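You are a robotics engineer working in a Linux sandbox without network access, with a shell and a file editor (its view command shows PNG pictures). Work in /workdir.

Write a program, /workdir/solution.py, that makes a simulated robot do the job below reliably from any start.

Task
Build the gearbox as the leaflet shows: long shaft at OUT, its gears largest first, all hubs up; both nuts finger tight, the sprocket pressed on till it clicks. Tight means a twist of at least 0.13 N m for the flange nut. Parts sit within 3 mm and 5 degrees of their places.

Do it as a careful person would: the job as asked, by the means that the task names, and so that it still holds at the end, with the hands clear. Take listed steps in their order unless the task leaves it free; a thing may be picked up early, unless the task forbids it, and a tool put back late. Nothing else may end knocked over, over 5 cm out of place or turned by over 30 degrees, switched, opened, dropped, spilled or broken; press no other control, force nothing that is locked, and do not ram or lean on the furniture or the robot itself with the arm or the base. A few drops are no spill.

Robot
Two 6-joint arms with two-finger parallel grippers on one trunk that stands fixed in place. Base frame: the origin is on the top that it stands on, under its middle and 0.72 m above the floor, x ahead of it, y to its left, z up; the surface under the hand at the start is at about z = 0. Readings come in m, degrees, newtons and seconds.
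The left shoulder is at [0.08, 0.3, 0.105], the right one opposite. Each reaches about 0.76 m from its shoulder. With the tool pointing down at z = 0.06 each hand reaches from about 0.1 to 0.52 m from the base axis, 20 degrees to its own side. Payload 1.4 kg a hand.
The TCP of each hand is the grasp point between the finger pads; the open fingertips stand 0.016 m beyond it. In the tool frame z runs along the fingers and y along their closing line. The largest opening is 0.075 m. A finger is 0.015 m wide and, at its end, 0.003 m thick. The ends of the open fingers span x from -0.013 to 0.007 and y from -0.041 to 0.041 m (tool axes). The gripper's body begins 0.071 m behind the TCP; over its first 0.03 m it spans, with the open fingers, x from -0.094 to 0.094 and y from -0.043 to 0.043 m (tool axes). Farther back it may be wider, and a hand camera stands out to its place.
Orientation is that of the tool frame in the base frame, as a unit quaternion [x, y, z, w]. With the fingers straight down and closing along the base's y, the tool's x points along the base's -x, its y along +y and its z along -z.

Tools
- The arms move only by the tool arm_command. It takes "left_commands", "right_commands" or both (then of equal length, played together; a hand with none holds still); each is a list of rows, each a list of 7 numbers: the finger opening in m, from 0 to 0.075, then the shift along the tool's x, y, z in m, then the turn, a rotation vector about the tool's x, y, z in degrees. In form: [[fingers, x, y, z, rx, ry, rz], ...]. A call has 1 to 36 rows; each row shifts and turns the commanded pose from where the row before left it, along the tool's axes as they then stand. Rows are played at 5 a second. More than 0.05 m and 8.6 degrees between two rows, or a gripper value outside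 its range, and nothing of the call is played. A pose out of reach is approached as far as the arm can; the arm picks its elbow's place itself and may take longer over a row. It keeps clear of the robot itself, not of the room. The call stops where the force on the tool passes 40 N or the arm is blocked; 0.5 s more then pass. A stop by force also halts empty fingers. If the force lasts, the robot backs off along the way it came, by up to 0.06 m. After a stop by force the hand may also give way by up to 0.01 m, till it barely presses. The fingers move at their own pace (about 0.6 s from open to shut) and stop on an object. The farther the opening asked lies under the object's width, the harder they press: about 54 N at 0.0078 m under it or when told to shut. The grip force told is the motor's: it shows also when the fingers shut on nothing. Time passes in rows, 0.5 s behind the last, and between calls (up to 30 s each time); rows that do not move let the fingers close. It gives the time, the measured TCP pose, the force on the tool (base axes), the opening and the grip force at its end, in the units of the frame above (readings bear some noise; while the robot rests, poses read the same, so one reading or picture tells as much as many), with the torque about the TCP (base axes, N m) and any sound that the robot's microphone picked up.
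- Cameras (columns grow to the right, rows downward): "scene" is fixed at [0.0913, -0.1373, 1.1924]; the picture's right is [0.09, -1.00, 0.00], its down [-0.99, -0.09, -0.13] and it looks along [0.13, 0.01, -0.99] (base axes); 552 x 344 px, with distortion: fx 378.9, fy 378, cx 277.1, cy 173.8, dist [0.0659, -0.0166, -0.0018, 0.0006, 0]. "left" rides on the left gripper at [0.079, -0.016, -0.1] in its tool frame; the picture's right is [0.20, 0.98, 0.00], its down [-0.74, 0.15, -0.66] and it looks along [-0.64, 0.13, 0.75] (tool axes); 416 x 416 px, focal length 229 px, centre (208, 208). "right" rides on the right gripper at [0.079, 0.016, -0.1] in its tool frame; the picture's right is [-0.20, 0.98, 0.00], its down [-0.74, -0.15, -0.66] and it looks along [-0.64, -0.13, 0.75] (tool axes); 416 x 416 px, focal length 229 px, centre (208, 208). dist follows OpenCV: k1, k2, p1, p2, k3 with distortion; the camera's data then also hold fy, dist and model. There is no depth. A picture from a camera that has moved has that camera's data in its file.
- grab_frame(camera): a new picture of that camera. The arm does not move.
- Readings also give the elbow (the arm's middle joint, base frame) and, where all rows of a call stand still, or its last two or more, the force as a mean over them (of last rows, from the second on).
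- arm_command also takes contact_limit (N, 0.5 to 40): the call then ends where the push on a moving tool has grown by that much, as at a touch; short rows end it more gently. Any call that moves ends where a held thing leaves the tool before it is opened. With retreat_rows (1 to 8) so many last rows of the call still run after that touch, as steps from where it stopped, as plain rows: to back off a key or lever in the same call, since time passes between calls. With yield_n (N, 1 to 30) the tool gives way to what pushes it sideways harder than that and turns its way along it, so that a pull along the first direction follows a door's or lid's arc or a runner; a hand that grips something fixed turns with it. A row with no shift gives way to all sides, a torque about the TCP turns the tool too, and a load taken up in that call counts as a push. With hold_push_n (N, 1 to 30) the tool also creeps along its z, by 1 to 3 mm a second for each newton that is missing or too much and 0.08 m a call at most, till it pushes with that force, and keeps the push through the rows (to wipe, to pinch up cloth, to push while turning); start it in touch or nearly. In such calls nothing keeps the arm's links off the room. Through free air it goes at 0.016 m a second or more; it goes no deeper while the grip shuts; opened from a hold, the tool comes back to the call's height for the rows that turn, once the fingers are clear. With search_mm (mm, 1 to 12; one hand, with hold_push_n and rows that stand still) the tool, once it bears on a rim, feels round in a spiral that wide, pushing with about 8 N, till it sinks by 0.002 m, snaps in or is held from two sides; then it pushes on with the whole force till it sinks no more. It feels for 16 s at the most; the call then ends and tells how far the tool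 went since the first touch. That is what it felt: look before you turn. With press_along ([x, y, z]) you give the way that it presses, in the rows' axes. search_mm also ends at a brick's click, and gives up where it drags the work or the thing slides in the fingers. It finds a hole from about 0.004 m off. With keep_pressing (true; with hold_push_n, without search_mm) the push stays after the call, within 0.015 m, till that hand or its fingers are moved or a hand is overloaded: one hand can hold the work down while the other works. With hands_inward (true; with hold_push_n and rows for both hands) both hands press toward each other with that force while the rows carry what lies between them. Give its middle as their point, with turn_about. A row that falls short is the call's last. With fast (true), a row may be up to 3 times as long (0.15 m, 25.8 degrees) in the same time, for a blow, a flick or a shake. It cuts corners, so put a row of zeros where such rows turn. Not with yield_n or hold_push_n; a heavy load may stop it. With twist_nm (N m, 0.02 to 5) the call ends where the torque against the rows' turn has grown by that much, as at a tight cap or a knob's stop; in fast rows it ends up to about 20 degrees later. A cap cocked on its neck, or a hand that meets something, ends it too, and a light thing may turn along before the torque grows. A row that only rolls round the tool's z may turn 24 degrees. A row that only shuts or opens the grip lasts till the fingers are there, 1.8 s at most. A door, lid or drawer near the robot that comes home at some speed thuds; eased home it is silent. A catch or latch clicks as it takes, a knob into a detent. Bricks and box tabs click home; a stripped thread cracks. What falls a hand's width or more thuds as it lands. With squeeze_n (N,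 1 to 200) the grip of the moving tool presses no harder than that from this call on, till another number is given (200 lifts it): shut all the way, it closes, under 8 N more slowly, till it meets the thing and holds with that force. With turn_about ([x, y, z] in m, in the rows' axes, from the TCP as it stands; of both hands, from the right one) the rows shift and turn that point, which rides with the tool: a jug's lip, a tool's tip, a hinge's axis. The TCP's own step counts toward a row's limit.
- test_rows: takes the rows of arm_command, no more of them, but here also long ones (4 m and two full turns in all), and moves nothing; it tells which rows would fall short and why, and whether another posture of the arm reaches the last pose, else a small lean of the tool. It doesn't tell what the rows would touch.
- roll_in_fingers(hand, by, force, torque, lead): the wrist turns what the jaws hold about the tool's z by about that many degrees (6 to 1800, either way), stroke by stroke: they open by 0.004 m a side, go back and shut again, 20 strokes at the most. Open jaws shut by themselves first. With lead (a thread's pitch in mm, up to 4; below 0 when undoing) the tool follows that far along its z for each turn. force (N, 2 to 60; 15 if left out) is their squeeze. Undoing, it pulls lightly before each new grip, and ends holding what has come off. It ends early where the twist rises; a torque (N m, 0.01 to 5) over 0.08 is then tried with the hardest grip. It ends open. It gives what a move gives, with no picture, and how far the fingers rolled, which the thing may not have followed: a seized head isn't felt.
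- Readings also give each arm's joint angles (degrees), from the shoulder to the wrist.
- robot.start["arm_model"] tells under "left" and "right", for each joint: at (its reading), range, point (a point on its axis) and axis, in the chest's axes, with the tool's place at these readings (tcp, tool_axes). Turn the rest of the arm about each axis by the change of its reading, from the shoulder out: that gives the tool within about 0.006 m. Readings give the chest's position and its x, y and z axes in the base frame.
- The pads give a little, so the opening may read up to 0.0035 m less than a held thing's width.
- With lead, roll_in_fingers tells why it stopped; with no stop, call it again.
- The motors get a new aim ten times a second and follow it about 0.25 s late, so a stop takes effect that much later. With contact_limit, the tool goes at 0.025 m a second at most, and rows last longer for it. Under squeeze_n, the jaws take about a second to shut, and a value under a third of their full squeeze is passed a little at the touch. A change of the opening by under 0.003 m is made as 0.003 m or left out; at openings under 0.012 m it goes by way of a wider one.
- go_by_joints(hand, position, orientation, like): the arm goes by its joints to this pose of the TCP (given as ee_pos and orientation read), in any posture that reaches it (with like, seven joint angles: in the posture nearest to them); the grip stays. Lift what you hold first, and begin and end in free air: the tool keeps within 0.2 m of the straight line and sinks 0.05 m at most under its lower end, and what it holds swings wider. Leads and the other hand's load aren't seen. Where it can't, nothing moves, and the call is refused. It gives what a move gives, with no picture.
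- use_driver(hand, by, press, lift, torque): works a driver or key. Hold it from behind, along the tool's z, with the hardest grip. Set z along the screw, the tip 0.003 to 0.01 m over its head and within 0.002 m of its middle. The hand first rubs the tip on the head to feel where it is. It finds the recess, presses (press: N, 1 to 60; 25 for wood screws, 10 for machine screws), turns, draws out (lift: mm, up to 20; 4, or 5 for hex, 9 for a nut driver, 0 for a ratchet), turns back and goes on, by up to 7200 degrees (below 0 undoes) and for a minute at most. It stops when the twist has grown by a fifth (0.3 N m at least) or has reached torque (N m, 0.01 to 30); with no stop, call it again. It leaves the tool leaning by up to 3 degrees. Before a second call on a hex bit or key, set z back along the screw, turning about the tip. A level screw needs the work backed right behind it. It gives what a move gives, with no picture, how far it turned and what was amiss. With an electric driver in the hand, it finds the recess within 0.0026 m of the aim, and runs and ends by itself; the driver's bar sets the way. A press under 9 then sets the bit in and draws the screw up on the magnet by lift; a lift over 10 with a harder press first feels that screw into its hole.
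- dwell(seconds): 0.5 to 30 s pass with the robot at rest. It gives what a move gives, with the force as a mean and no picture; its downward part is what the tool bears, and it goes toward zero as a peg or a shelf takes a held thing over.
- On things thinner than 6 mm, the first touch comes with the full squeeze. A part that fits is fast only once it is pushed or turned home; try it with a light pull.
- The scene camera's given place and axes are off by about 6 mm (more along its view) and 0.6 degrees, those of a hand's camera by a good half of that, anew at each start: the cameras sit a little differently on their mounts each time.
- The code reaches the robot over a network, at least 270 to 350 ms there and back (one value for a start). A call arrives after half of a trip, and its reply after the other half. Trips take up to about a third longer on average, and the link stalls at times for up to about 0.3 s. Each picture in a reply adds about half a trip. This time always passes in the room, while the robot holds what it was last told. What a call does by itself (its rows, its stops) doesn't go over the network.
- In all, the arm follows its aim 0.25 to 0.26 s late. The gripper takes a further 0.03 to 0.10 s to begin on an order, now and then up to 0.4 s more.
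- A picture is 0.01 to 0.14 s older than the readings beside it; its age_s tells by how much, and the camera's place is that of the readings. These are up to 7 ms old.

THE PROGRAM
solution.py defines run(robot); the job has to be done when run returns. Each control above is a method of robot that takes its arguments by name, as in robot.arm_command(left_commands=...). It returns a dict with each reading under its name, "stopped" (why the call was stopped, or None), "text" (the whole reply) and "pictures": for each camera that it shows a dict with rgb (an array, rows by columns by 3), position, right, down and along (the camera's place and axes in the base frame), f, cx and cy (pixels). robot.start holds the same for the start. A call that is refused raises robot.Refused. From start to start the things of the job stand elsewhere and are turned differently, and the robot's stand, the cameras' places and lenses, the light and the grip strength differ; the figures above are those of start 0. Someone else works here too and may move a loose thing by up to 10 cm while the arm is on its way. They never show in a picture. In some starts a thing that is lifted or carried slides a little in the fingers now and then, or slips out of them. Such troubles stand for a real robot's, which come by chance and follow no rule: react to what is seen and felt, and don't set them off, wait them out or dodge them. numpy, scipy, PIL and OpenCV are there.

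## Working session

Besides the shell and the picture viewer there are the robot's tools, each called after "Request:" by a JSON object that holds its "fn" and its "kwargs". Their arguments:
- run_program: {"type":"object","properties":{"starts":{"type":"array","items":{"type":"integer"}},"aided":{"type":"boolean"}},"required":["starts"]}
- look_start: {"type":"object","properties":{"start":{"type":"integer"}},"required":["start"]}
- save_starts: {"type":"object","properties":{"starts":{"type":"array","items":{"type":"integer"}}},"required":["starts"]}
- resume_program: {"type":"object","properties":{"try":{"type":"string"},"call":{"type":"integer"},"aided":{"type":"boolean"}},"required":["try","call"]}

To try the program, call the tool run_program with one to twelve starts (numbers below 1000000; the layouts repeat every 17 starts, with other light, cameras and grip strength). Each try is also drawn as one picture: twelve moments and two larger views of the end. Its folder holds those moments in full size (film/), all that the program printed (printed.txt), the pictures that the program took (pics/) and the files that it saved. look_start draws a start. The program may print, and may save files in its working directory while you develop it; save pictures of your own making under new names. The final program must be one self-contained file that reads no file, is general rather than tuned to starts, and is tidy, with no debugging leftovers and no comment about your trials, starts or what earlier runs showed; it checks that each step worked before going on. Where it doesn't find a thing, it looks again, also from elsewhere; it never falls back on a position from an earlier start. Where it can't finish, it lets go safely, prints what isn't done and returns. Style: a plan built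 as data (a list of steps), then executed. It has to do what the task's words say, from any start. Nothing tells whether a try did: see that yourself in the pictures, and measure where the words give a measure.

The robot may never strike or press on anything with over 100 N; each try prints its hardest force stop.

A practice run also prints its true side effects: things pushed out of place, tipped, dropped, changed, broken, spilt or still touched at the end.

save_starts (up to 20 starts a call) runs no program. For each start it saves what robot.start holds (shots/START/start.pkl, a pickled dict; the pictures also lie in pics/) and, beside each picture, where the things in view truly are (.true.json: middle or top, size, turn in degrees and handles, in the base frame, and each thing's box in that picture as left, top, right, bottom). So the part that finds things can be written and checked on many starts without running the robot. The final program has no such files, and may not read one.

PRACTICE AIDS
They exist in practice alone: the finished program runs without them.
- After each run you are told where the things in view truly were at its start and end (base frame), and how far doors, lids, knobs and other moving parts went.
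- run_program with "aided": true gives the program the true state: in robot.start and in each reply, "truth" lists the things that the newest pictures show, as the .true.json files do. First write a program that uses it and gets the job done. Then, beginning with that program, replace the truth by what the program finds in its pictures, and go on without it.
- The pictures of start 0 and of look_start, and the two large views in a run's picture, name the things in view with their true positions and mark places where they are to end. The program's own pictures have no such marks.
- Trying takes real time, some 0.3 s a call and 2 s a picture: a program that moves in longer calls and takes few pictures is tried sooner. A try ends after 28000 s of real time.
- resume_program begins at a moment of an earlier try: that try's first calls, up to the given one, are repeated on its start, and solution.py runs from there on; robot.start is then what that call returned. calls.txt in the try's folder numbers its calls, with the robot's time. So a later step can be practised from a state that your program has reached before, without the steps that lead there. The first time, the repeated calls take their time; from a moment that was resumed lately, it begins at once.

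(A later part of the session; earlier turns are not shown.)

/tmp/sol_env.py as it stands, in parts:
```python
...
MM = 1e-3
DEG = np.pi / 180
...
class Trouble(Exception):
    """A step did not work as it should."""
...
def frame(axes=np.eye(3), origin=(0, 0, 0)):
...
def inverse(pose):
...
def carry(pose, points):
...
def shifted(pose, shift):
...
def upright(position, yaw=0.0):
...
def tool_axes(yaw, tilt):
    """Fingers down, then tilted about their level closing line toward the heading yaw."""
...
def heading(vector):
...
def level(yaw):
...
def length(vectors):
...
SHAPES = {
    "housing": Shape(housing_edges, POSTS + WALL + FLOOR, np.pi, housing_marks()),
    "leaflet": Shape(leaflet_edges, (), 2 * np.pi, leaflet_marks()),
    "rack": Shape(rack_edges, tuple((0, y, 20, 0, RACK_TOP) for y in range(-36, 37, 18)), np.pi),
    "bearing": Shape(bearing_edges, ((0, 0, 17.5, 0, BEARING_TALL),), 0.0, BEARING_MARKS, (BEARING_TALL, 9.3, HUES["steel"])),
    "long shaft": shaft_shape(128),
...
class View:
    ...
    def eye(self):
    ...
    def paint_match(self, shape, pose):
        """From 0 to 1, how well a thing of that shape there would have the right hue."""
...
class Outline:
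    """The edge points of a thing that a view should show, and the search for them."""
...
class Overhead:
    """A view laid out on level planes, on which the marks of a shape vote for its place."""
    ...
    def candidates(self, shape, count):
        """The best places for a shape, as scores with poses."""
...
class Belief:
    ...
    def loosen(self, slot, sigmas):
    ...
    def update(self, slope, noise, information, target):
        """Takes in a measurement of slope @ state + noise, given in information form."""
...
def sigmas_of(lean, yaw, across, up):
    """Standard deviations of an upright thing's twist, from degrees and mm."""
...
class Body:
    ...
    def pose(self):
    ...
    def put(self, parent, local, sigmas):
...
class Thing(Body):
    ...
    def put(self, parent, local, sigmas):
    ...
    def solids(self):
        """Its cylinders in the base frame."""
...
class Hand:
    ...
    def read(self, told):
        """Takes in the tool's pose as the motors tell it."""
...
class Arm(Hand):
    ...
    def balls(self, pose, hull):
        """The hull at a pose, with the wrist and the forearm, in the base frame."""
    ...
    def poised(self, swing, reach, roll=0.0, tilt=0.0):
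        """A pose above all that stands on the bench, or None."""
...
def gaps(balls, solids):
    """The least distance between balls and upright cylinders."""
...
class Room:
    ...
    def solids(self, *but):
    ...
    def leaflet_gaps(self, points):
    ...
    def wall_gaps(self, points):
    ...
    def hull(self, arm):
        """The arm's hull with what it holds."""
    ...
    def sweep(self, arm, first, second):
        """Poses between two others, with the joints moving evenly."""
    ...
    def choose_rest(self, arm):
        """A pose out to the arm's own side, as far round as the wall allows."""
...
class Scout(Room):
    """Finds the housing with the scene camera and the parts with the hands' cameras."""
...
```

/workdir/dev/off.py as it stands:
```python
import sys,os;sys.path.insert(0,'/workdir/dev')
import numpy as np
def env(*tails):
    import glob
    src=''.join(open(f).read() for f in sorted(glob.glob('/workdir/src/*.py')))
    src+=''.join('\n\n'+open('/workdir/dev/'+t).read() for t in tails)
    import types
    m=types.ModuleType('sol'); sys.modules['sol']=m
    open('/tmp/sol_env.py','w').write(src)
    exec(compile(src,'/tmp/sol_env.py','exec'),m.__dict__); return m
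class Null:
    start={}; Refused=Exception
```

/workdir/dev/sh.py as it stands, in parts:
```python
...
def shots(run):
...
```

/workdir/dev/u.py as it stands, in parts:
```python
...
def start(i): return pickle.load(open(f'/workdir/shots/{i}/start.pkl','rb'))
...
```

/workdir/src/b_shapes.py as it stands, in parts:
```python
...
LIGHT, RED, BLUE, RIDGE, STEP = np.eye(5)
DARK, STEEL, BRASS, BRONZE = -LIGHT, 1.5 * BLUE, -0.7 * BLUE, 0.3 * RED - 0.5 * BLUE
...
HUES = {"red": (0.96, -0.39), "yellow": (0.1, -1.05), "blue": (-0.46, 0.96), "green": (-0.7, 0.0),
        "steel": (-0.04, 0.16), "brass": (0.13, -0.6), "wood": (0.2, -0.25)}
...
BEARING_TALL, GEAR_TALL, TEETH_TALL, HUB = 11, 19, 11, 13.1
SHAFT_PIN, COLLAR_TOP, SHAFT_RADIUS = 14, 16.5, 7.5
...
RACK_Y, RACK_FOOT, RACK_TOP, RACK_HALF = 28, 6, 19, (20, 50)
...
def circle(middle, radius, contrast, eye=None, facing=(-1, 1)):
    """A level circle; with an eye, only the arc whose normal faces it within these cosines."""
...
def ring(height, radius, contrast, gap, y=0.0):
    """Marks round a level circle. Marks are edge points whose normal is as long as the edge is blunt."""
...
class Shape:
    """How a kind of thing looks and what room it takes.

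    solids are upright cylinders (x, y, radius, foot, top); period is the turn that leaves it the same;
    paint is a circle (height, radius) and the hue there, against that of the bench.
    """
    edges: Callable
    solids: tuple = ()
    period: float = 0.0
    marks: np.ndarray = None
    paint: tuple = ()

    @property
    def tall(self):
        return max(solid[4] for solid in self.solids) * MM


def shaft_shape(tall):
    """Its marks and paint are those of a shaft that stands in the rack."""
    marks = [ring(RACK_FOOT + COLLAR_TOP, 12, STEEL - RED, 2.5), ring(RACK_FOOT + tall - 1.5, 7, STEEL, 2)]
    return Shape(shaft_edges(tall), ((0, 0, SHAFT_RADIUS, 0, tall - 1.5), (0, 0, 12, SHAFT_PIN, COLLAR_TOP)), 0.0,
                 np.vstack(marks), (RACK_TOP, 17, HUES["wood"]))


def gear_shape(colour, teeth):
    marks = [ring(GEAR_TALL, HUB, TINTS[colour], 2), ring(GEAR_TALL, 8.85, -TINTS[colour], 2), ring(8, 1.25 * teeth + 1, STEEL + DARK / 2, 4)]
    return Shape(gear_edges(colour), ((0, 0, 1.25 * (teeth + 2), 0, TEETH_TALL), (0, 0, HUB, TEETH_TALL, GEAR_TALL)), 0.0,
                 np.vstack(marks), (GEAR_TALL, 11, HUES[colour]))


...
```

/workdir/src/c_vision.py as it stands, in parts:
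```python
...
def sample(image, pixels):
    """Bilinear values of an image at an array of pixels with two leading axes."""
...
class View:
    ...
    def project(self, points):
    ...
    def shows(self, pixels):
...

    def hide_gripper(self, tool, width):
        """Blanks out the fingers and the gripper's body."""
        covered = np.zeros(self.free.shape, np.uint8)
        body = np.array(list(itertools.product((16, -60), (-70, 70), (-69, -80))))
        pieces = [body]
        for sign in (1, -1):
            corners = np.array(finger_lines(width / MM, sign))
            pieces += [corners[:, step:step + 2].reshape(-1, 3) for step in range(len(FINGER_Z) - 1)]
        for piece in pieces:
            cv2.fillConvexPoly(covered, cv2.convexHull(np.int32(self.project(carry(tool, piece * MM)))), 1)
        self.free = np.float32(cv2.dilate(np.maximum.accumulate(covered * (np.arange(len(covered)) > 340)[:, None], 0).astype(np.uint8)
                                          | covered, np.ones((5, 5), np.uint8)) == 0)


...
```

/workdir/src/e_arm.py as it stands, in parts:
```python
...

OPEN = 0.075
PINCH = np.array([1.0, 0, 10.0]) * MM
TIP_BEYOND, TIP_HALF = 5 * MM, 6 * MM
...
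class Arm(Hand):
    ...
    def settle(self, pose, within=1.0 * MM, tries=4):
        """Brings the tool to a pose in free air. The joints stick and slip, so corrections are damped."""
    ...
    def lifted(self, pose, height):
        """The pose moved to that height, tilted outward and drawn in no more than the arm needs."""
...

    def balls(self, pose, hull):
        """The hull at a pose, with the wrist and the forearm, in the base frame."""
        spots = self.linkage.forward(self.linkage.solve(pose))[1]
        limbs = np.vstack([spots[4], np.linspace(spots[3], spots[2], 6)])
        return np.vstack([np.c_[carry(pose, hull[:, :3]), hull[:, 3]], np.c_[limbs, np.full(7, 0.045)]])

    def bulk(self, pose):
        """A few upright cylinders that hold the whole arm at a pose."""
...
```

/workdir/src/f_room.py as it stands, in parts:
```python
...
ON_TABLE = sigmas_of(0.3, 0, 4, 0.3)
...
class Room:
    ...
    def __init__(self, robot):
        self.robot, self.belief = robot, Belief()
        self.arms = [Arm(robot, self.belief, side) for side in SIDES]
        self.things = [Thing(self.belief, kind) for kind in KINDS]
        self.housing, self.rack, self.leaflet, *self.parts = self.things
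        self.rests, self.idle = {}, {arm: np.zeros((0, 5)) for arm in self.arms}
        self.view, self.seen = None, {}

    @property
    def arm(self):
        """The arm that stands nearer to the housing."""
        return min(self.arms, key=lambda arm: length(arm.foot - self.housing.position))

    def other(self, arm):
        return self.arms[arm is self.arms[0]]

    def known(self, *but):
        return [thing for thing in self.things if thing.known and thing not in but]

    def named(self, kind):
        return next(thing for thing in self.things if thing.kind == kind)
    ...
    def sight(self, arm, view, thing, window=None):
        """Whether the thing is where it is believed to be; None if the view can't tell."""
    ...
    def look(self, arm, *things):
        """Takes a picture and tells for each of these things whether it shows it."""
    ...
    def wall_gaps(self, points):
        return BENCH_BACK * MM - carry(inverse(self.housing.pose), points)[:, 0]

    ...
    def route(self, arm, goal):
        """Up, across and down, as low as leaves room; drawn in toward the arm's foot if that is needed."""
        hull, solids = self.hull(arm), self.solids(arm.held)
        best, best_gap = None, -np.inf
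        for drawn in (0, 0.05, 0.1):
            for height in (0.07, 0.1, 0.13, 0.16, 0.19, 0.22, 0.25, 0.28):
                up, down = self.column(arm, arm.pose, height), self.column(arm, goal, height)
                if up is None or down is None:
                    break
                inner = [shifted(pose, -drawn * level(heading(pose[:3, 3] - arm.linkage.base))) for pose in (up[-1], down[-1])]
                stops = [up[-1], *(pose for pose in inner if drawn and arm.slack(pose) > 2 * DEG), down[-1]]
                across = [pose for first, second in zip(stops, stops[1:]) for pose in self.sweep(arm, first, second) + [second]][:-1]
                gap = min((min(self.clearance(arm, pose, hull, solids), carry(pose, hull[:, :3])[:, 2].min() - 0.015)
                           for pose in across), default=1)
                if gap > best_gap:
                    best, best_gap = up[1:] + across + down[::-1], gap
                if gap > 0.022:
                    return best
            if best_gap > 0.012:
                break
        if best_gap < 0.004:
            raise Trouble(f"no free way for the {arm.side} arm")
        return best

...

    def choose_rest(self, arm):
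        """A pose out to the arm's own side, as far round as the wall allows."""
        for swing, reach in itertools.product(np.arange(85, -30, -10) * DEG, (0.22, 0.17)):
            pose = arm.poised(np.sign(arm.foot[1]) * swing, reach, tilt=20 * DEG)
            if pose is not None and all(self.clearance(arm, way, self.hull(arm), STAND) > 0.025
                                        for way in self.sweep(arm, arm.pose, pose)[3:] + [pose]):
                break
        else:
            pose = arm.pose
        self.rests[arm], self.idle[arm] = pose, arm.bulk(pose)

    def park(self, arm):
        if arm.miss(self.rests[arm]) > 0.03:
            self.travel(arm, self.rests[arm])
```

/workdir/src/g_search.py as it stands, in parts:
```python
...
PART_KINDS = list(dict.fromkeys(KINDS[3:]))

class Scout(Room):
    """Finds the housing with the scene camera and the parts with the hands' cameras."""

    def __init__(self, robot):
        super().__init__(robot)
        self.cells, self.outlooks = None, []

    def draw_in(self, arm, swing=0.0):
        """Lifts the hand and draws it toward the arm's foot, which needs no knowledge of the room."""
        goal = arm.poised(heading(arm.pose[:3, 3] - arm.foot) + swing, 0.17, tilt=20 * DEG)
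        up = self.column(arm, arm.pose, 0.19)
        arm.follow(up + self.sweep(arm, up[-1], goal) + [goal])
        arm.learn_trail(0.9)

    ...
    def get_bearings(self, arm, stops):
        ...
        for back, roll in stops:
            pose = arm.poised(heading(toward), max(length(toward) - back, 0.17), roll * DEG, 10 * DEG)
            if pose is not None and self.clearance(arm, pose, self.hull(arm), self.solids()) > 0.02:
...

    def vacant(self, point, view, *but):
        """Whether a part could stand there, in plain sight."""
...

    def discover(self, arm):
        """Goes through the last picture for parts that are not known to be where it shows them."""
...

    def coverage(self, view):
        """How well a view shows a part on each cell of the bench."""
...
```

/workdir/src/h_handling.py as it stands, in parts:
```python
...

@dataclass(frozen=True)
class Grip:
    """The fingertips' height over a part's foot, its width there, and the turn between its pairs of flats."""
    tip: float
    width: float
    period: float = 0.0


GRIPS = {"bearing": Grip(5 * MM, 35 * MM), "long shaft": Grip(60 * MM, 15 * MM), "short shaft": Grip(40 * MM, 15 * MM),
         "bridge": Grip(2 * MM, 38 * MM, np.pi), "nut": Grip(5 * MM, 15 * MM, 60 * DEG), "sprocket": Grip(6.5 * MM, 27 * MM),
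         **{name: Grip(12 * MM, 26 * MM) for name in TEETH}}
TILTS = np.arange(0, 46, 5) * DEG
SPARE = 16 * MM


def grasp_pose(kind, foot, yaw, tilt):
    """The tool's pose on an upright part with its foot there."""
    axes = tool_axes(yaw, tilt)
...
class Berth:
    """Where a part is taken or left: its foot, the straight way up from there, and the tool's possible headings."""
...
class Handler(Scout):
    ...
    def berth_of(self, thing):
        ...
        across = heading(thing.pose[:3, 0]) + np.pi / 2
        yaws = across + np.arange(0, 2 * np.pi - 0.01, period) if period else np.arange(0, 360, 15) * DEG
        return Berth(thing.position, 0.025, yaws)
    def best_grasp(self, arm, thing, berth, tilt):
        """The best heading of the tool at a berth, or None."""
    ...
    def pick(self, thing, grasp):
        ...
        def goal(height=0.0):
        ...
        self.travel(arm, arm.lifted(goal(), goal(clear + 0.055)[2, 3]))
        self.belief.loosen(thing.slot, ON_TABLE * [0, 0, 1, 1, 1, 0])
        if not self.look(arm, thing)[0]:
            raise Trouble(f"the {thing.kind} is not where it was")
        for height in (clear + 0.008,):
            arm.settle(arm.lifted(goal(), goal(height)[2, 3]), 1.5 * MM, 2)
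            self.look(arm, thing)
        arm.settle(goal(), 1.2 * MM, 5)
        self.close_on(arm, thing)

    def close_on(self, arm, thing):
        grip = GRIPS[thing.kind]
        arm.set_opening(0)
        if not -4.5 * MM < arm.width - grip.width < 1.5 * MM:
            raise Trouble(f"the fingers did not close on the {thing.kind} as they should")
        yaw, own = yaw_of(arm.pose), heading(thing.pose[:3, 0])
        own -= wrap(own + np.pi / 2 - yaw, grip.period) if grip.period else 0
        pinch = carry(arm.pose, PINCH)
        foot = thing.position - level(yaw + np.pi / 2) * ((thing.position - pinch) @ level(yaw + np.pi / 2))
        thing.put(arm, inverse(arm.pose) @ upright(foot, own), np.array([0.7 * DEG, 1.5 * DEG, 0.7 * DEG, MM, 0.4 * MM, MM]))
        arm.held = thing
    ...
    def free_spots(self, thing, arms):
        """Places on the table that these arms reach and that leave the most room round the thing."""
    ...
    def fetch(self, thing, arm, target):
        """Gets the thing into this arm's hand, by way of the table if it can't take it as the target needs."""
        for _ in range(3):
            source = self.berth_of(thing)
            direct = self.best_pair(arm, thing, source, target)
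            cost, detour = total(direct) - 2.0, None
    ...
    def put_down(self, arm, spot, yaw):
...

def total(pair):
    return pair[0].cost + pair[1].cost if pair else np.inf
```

View /workdir/v/b.png

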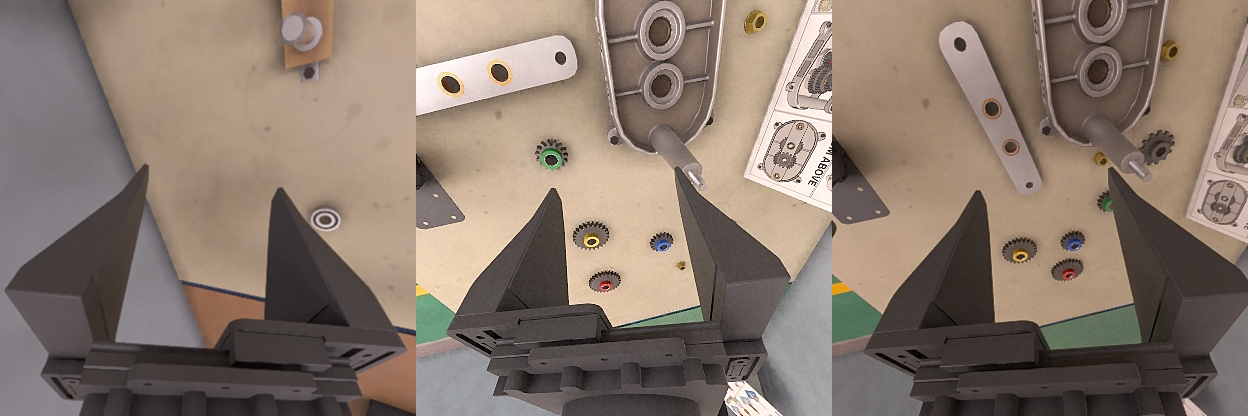

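```bash
cd /workdir && python - <<'E'
p='src/b_shapes.py'; s=open(p).read()
s=s.replace("""    paint: tuple = ()

""","""    paint: tuple = ()
    teeth: int = 0

""")
s=s.replace("""    marks = [ring(RACK_FOOT + COLLAR_TOP, 12, STEEL - RED, 2.5), ring(RACK_FOOT + tall - 1.5, 7, STEEL, 2)]
""","")
s=s.replace("""                 np.vstack(marks), (RACK_TOP, 17, HUES["wood"]))""","""                 ring(RACK_FOOT + COLLAR_TOP, 12, STEEL - RED, 2.5), (RACK_TOP, 17, HUES["wood"]))""")
s=s.replace("np.vstack(marks), (GEAR_TALL, 11, HUES[colour]))","np.vstack(marks), (GEAR_TALL, 11, HUES[colour]), teeth)")
open(p,'w').write(s)
p='src/c_vision.py'; s=open(p).read()
s=s.replace('''    def hide_gripper(''','''    def teeth_match(self, shape, pose):
        """From 0 to 1, how clearly the picture shows a gear's number of teeth on its pitch circle."""
        angles = np.arange(4 * shape.teeth) * np.pi / 2 / shape.teeth
        circuit = np.c_[np.cos(angles), np.sin(angles), 0 * angles] * (1.25 * shape.teeth + 0.5) + (TEETH_TALL - 1.5) * Z
        pixels = self.project(carry(pose, circuit * MM))
        beats = sample(self.image, pixels[None])[0, :, 0].reshape(-1, 4) @ [1, 1j, -1, -1j] * self.shows(pixels).reshape(-1, 4).all(1)
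        return np.clip(abs(sum(np.roll(beats, step) for step in range(4))).mean() / 0.4 - 0.4, 0, 1)

    def hide_gripper(''')
open(p,'w').write(s)
E
cd dev; cat > t10.py <<'E'
from sh import *
s=shots('017_start9')[-1]
class R: start=u.start(9)
room=Scout(R)
for t,p in zip(room.things,s['poses']):
    if p is not None: t.put(None,p,np.zeros(6))
for a in room.arms:
    a.read(a.poised(heading(a.pose[:3,3]-a.foot),.17,tilt=20*DEG))
for a in room.arms: room.choose_rest(a); print(room.rests[a][:3,3], heading(room.rests[a][:3,3]-a.foot)/DEG)
arm=room.arms[1]; arm.errors=s['errors']; arm.read(s['told']); print(arm.pose[:3,3],arm.joints/DEG, s['poses'][2][:3,3])
h=room.hull(arm)
for p in room.sweep(arm,arm.pose,room.rests[arm]):
    b=arm.balls(p,h); print(p[:3,3].round(2),'%.3f %.3f %.3f %.3f'%(gaps(b[:-3],room.solids()),gaps(b,room.idle[room.arms[0]]),(room.leaflet_gaps(b[:,:3])-b[:,3]).min(),(room.wall_gaps(b[:,:3])-b[:,3]).min()))
E
python t10.py; grep -h -B2 "left the tool" ../runs/*/replies.txt | grep -o "^[0-9]* [a-z_]* {[^}]*}\|'stopped': [^,]*\|ee_pos': [^]]*]\|'t': [0-9.]*" | paste - - - - | cut -c1-190
```

```text
[0.0791 0.5191 0.19  ] 85.0
[ 0.0791 -0.5193  0.19  ] -85.0
[0.2616 0.1188 0.1825] [ 66.7593  39.2601 -52.2969  -6.0559  -1.779   41.9452] [ 0.4201 -0.077  -0.    ]
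[0.3  0.09 0.19] 0.040 0.040 0.215 0.334
[0.33 0.06 0.19] 0.039 0.040 0.187 0.300
[0.36 0.02 0.2 ] 0.040 0.040 0.157 0.268
[ 0.38 -0.01  0.2 ] 0.040 0.040 0.118 0.238
[ 0.4  -0.05  0.2 ] 0.040 0.040 0.082 0.197
[ 0.42 -0.09  0.21] 0.040 0.040 0.048 0.158
[ 0.43 -0.13  0.21] 0.040 0.040 0.016 0.124
[ 0.44 -0.17  0.21] 0.040 0.040 -0.012 0.093
[ 0.44 -0.21  0.21] 0.040 0.040 -0.036 0.067
[ 0.44 -0.25  0.21] 0.040 0.040 -0.037 0.034
[ 0.43 -0.28  0.22] 0.040 0.040 -0.021 0.006
[ 0.42 -0.32  0.22] 0.040 0.040 -0.032 -0.017
[ 0.41 -0.35  0.22] 0.040 0.040 -0.038 -0.036
[ 0.39 -0.38  0.22] 0.040 0.040 -0.022 -0.049
[ 0.37 -0.41  0.22] 0.040 0.040 -0.002 -0.056
[ 0.35 -0.44  0.22] 0.040 0.040 0.018 -0.059
[ 0.33 -0.46  0.22] 0.040 0.040 0.037 -0.057
[ 0.31 -0.48  0.22] 0.040 0.040 0.067 -0.050
[ 0.28 -0.5   0.21] 0.040 0.040 0.102 -0.038
[ 0.25 -0.51  0.21] 0.040 0.040 0.135 -0.022
[ 0.23 -0.52  0.21] 0.040 0.040 0.167 -0.004
[ 0.2  -0.53  0.21] 0.040 0.040 0.174 0.006
[ 0.17 -0.53  0.21] 0.040 0.040 0.178 0.015
[ 0.15 -0.53  0.2 ] 0.040 0.040 0.181 0.027
[ 0.12 -0.53  0.2 ] 0.040 0.040 0.187 0.041
[ 0.1  -0.53  0.19] 0.040 0.040 0.195 0.058
44 arm_command {'left_commands': 2}	'stopped': None	't': 82.4	ee_pos': [0.5218, 0.2305, 0.0233]
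45 arm_command {'left_commands': 3}	'stopped': None	't': 84.1	ee_pos': [0.5223, 0.2306, 0.0242]
46 arm_command {'left_commands': 12}	'stopped': 'stopped in row 5 (left hand): the held thing left the tool; the commanded pose is now the measured one'	't': 86.1	ee_pos': [0.4881, 0.2149, 0
40 arm_command {'left_commands': 3}	'stopped': None	't': 77.3	ee_pos': [0.5212, 0.2309, 0.0226]
41 arm_command {'left_commands': 3}	'stopped': None	't': 79.0	ee_pos': [0.5217, 0.2312, 0.023]
42 arm_command {'left_commands': 12}	'stopped': 'stopped in row 6 (left hand): the held thing left the tool; the commanded pose is now the measured one'	't': 81.6	ee_pos': [0.4793, 0.2139, 0
22 arm_command {'right_commands': 3}	'stopped': None	't': 46.6	ee_pos': [0.5171, -0.1788, 0.0179]
23 arm_command {'right_commands': 3}	'stopped': None	't': 48.3	ee_pos': [0.5168, -0.1778, 0.0181]
24 arm_command {'right_commands': 26}	'stopped': 'stopped in row 4 (right hand): the held thing left the tool; the commanded pose is now the measured one'	't': 50.5	ee_pos': [0.5091, -0.1765
211 arm_command {'left_commands': 3}	'stopped': None	't': 400.6	ee_pos': [0.2171, -0.0102, 0.0317]
212 arm_command {'left_commands': 3}	'stopped': None	't': 402.2	ee_pos': [0.2174, -0.0098, 0.031]
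213 arm_command {'left_commands': 17}	'stopped': 'stopped in row 5 (left hand): the held thing left the tool; the commanded pose is now the measured one'	't': 404.6	ee_pos': [0.2169, -0.0051
140 arm_command {'right_commands': 3}	'stopped': None	't': 263.9	ee_pos': [0.1852, -0.0186, 0.0276]
141 arm_command {'right_commands': 3}	'stopped': None	't': 265.6	ee_pos': [0.1852, -0.0186, 0.0271]
142 arm_command {'right_commands': 20}	'stopped': 'stopped in row 4 (right hand): the held thing left the tool; the commanded pose is now the measured one'	't': 267.2	ee_pos': [0.1842, -0.02
23 arm_command {'left_commands': 2}	'stopped': None	't': 47.0	ee_pos': [0.4046, 0.3464, 0.024]
24 arm_command {'left_commands': 3}	'stopped': None	't': 48.7	ee_pos': [0.4044, 0.3468, 0.024]
25 arm_command {'left_commands': 23}	'stopped': 'stopped in row 17 (left hand): the held thing left the tool; the commanded pose is now the measured one'	't': 52.9	ee_pos': [0.3953, 0.1464, 
```

```bash
cd /workdir && python - <<'E'
p='src/f_room.py'; s=open(p).read()
s=s.replace("for drawn in (0, 0.05, 0.1):","for drawn in (0, 0.05, 0.1, 0.2):")
s=s.replace("""                inner = [shifted(pose, -drawn * level(heading(pose[:3, 3] - arm.linkage.base))) for pose in (up[-1], down[-1])]
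""","""                inner = [arm.drawn_in(pose, drawn) for pose in (up[-1], down[-1])]
""")
a=s.index("    def choose_rest"); b=s.index("    def park")
s=s[:a]+'''    def choose_rest(self, arm):
        """A pose out to the arm's own side; an arm that stands near the wall is drawn in and stays short of it."""
        side = np.sign(arm.foot[1])
        swing, reach = (side * 85 * DEG, 0.22) if self.wall_gaps(arm.foot) > 0.5 else (self.ahead - side * 50 * DEG, NEAREST)
        self.rests[arm] = arm.poised(swing, reach, tilt=20 * DEG)
        self.idle[arm] = arm.bulk(self.rests[arm])

'''+s[b:]
s=s.replace("carry(inverse(self.housing.pose), points)[:, 0]","carry(inverse(self.housing.pose), points)[..., 0]")
s=s.replace('''    def other(self, arm):''','''    @property
    def ahead(self):
        return heading(self.housing.pose[:3, 0])

    def other(self, arm):''')
open(p,'w').write(s)

p='src/e_arm.py'; s=open(p).read()
s=s.replace("OPEN = 0.075\n","OPEN, NEAREST = 0.075, 0.17\n")
s=s.replace('''    def balls(self''','''    def drawn_in(self, pose, distance):
        outward = pose[:3, 3] * [1, 1, 0] - self.foot
        return shifted(pose, -np.clip(length(outward) - NEAREST, 0, distance) * level(heading(outward)))

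    def balls(self''')
open(p,'w').write(s)

p='src/g_search.py'; s=open(p).read()
s=s.replace("+ swing, 0.17, tilt","+ swing, NEAREST, tilt").replace("max(length(toward) - back, 0.17)","max(length(toward) - back, NEAREST)")
a=s.index("    def discover"); b=s.index("    def coverage")
s=s[:a]+'''    def likeness(self, shape, pose, vote):
        """How much the last picture looks like a thing of that shape there."""
        score = vote * self.view.paint_match(shape, pose)
        if shape.teeth and score > 0.2:
            score *= 2 * self.view.teeth_match(shape, pose)
        match = score > 0.2 and Outline(self.view, shape, pose, self.solids(self.rack, *self.parts)).match(np.diag(window_of(shape) ** 2))
        return score * match.share ** 2 if match and match.count >= 14 else 0.0

    def discover(self, arm):
        """Goes through the last picture for parts that are not known to be where it shows them."""
        view, found = self.view, []
        overhead = Overhead(view, view.eye + view.pose[:3, 2] * 0.6 * view.eye[2], 0.26, 0.002)
        for kind in PART_KINDS:
            for vote, pose in overhead.candidates(SHAPES[kind], 8):
                pose = shifted(pose, ("shaft" in kind) * RACK_FOOT * MM * Z)
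                found.append((self.likeness(SHAPES[kind], pose, vote), kind, pose))
        for score, kind, pose in sorted(found, key=lambda entry: -entry[0]):
            spot = pose[:3, 3]
            rival = max((other for other, name, at in found if name != kind and length(at[:3, 3] - spot) < 0.02), default=0)
            astray = [part for part in self.parts if part.kind == kind and not self.seen.get(part) and
                      (not part.known or not part.parent and length(part.position - spot) < 0.16)]
            if score > max(0.2, rival + 0.06) and astray:
                part = min(astray, key=lambda part: (not part.known or length(part.position - spot) > 0.03, part.known))
                if self.vacant(spot, view, part, *[self.rack] * ("shaft" in kind)):
                    self.adopt(arm, part, pose)
        shafts = self.named("long shaft"), self.named("short shaft")
        if not self.rack.known and all(shaft.known for shaft in shafts):
            first, second = (shaft.position * [1, 1, 0] for shaft in shafts)
            self.rack.put(None, upright((first + second) / 2, heading(second - first) - np.pi / 2), sigmas_of(0.05, 3, 10, 0.2))

    def adopt(self, arm, part, pose):
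        window = window_of(part.shape)
        part.put(None, pose, sigmas_of(0.3, window[2] / DEG, 100, 0.3))
        self.seen[part] = part.known = bool(self.sight(arm, self.view, part, window))
        self.view.pose = arm.camera.pose

'''+s[b:]
s=s.replace('''class Scout(Room):''','''def window_of(shape):
    """How far a thing may be from where the votes put it."""
    return sigmas_of(0.5, 2 if shape.period >= np.pi else 30 * bool(shape.period), 2, 1)


class Scout(Room):''')
open(p,'w').write(s)

p='src/h_handling.py'; s=open(p).read()
s=s.replace('''    """The fingertips' height over a part's foot, its width there, and the turn between its pairs of flats."""
    tip: float
    width: float
    period: float = 0.0
''','''    """The fingertips' height over a part's foot, its width there, and the turn between its pairs of flats.

    sway scales how far pictures may change the held part's lean; on a small part they hardly show it.
    """
    tip: float
    width: float
    period: float = 0.0
    sway: float = 1.0

    def doubt(self, sigmas):
        return sigmas * [self.sway, self.sway, 1, 1, 1, 1]

    def fits(self, width):
        return -4.5 * MM < width - self.width < 1.5 * MM
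''')
s=s.replace('Grip(5 * MM, 15 * MM, 60 * DEG)','Grip(5 * MM, 15 * MM, 60 * DEG, 0.25)')
s=s.replace("if not -4.5 * MM < arm.width - grip.width < 1.5 * MM:","if not grip.fits(arm.width):")
s=s.replace("upright(foot, own), np.array([0.7 * DEG, 1.5 * DEG, 0.7 * DEG, MM, 0.4 * MM, MM]))","upright(foot, own), grip.doubt(FRESH_GRIP))")
s=s.replace("SPARE = 16 * MM\n","SPARE = 16 * MM\nFRESH_GRIP = np.array([0.7 * DEG, 1.5 * DEG, 0.7 * DEG, MM, 0.4 * MM, MM])\n")
a=s.index("        self.belief.loosen(thing.slot, ON_TABLE"); b=s.index("    def close_on")
s=s[:a]+'''        self.belief.loosen(thing.slot, ON_TABLE * [0, 0, 1, 1, 1, 0])
        self.confirm(arm, thing)
        arm.settle(arm.lifted(goal(), goal(clear + 0.008)[2, 3]), 1.5 * MM, 2)
        self.confirm(arm, thing, hidden=True)
        arm.settle(goal(), 1.2 * MM, 5)
        self.close_on(arm, thing)

    def confirm(self, arm, thing, hidden=False):
        """Makes sure that a part is still there, and notes where neighbours have got to."""
        there = self.look(arm, thing)[0]
        there = hidden if there is None else there
        thing.known = there
        if not there or any(self.seen.get(part) is False and not part.parent for part in self.parts):
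            self.discover(arm)
        if not there:
            raise Trouble(f"the {thing.kind} is not where it was")

'''+s[b:]
s=s.replace('''        for _ in range(3):
            source = self.berth_of(thing)
''','''        grasp = arm.held and self.best_grasp(arm, thing, target, tilt_in_hand(thing))
        if grasp:
            return grasp
        self.set_aside(arm)
        for _ in range(3):
            source = self.berth_of(thing)
''')
s=s.replace('''@dataclass(frozen=True)
class Grasp:''','''def tilt_in_hand(thing):
    """The tool's tilt that has the held thing upright."""
    return np.arctan2(-thing.local[0, 2], -thing.local[2, 2])


@dataclass(frozen=True)
class Grasp:''')
s=s.replace('''

def total(pair):''','''
    def set_aside(self, arm):
        """Puts what the hand holds, if anything, on a free spot of the bench."""
        thing = arm.held
        for spot in self.free_spots(thing, [arm]) if thing else ():
            grasp = self.best_grasp(arm, thing, Berth(spot, 0.025, ALL_ROUND), tilt_in_hand(thing))
            if grasp:
                return self.put_down(arm, spot, grasp.yaw)
        if thing:
            raise Trouble(f"found no place to put the {thing.kind} down")


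def total(pair):''')
s=s.replace("if period else np.arange(0, 360, 15) * DEG","if period else ALL_ROUND").replace("SPARE = 16 * MM\n","ALL_ROUND = np.arange(0, 360, 15) * DEG\nSPARE = 16 * MM\n")
open(p,'w').write(s)
E
cd dev; python - <<'E'
from off import *
M=env(); globals().update({k:v for k,v in vars(M).items() if not k.startswith('__')})
class T: local=inverse(frame(tool_axes(.3,.4)))
print(tilt_in_hand(T))
E
```

```text
0.4
```

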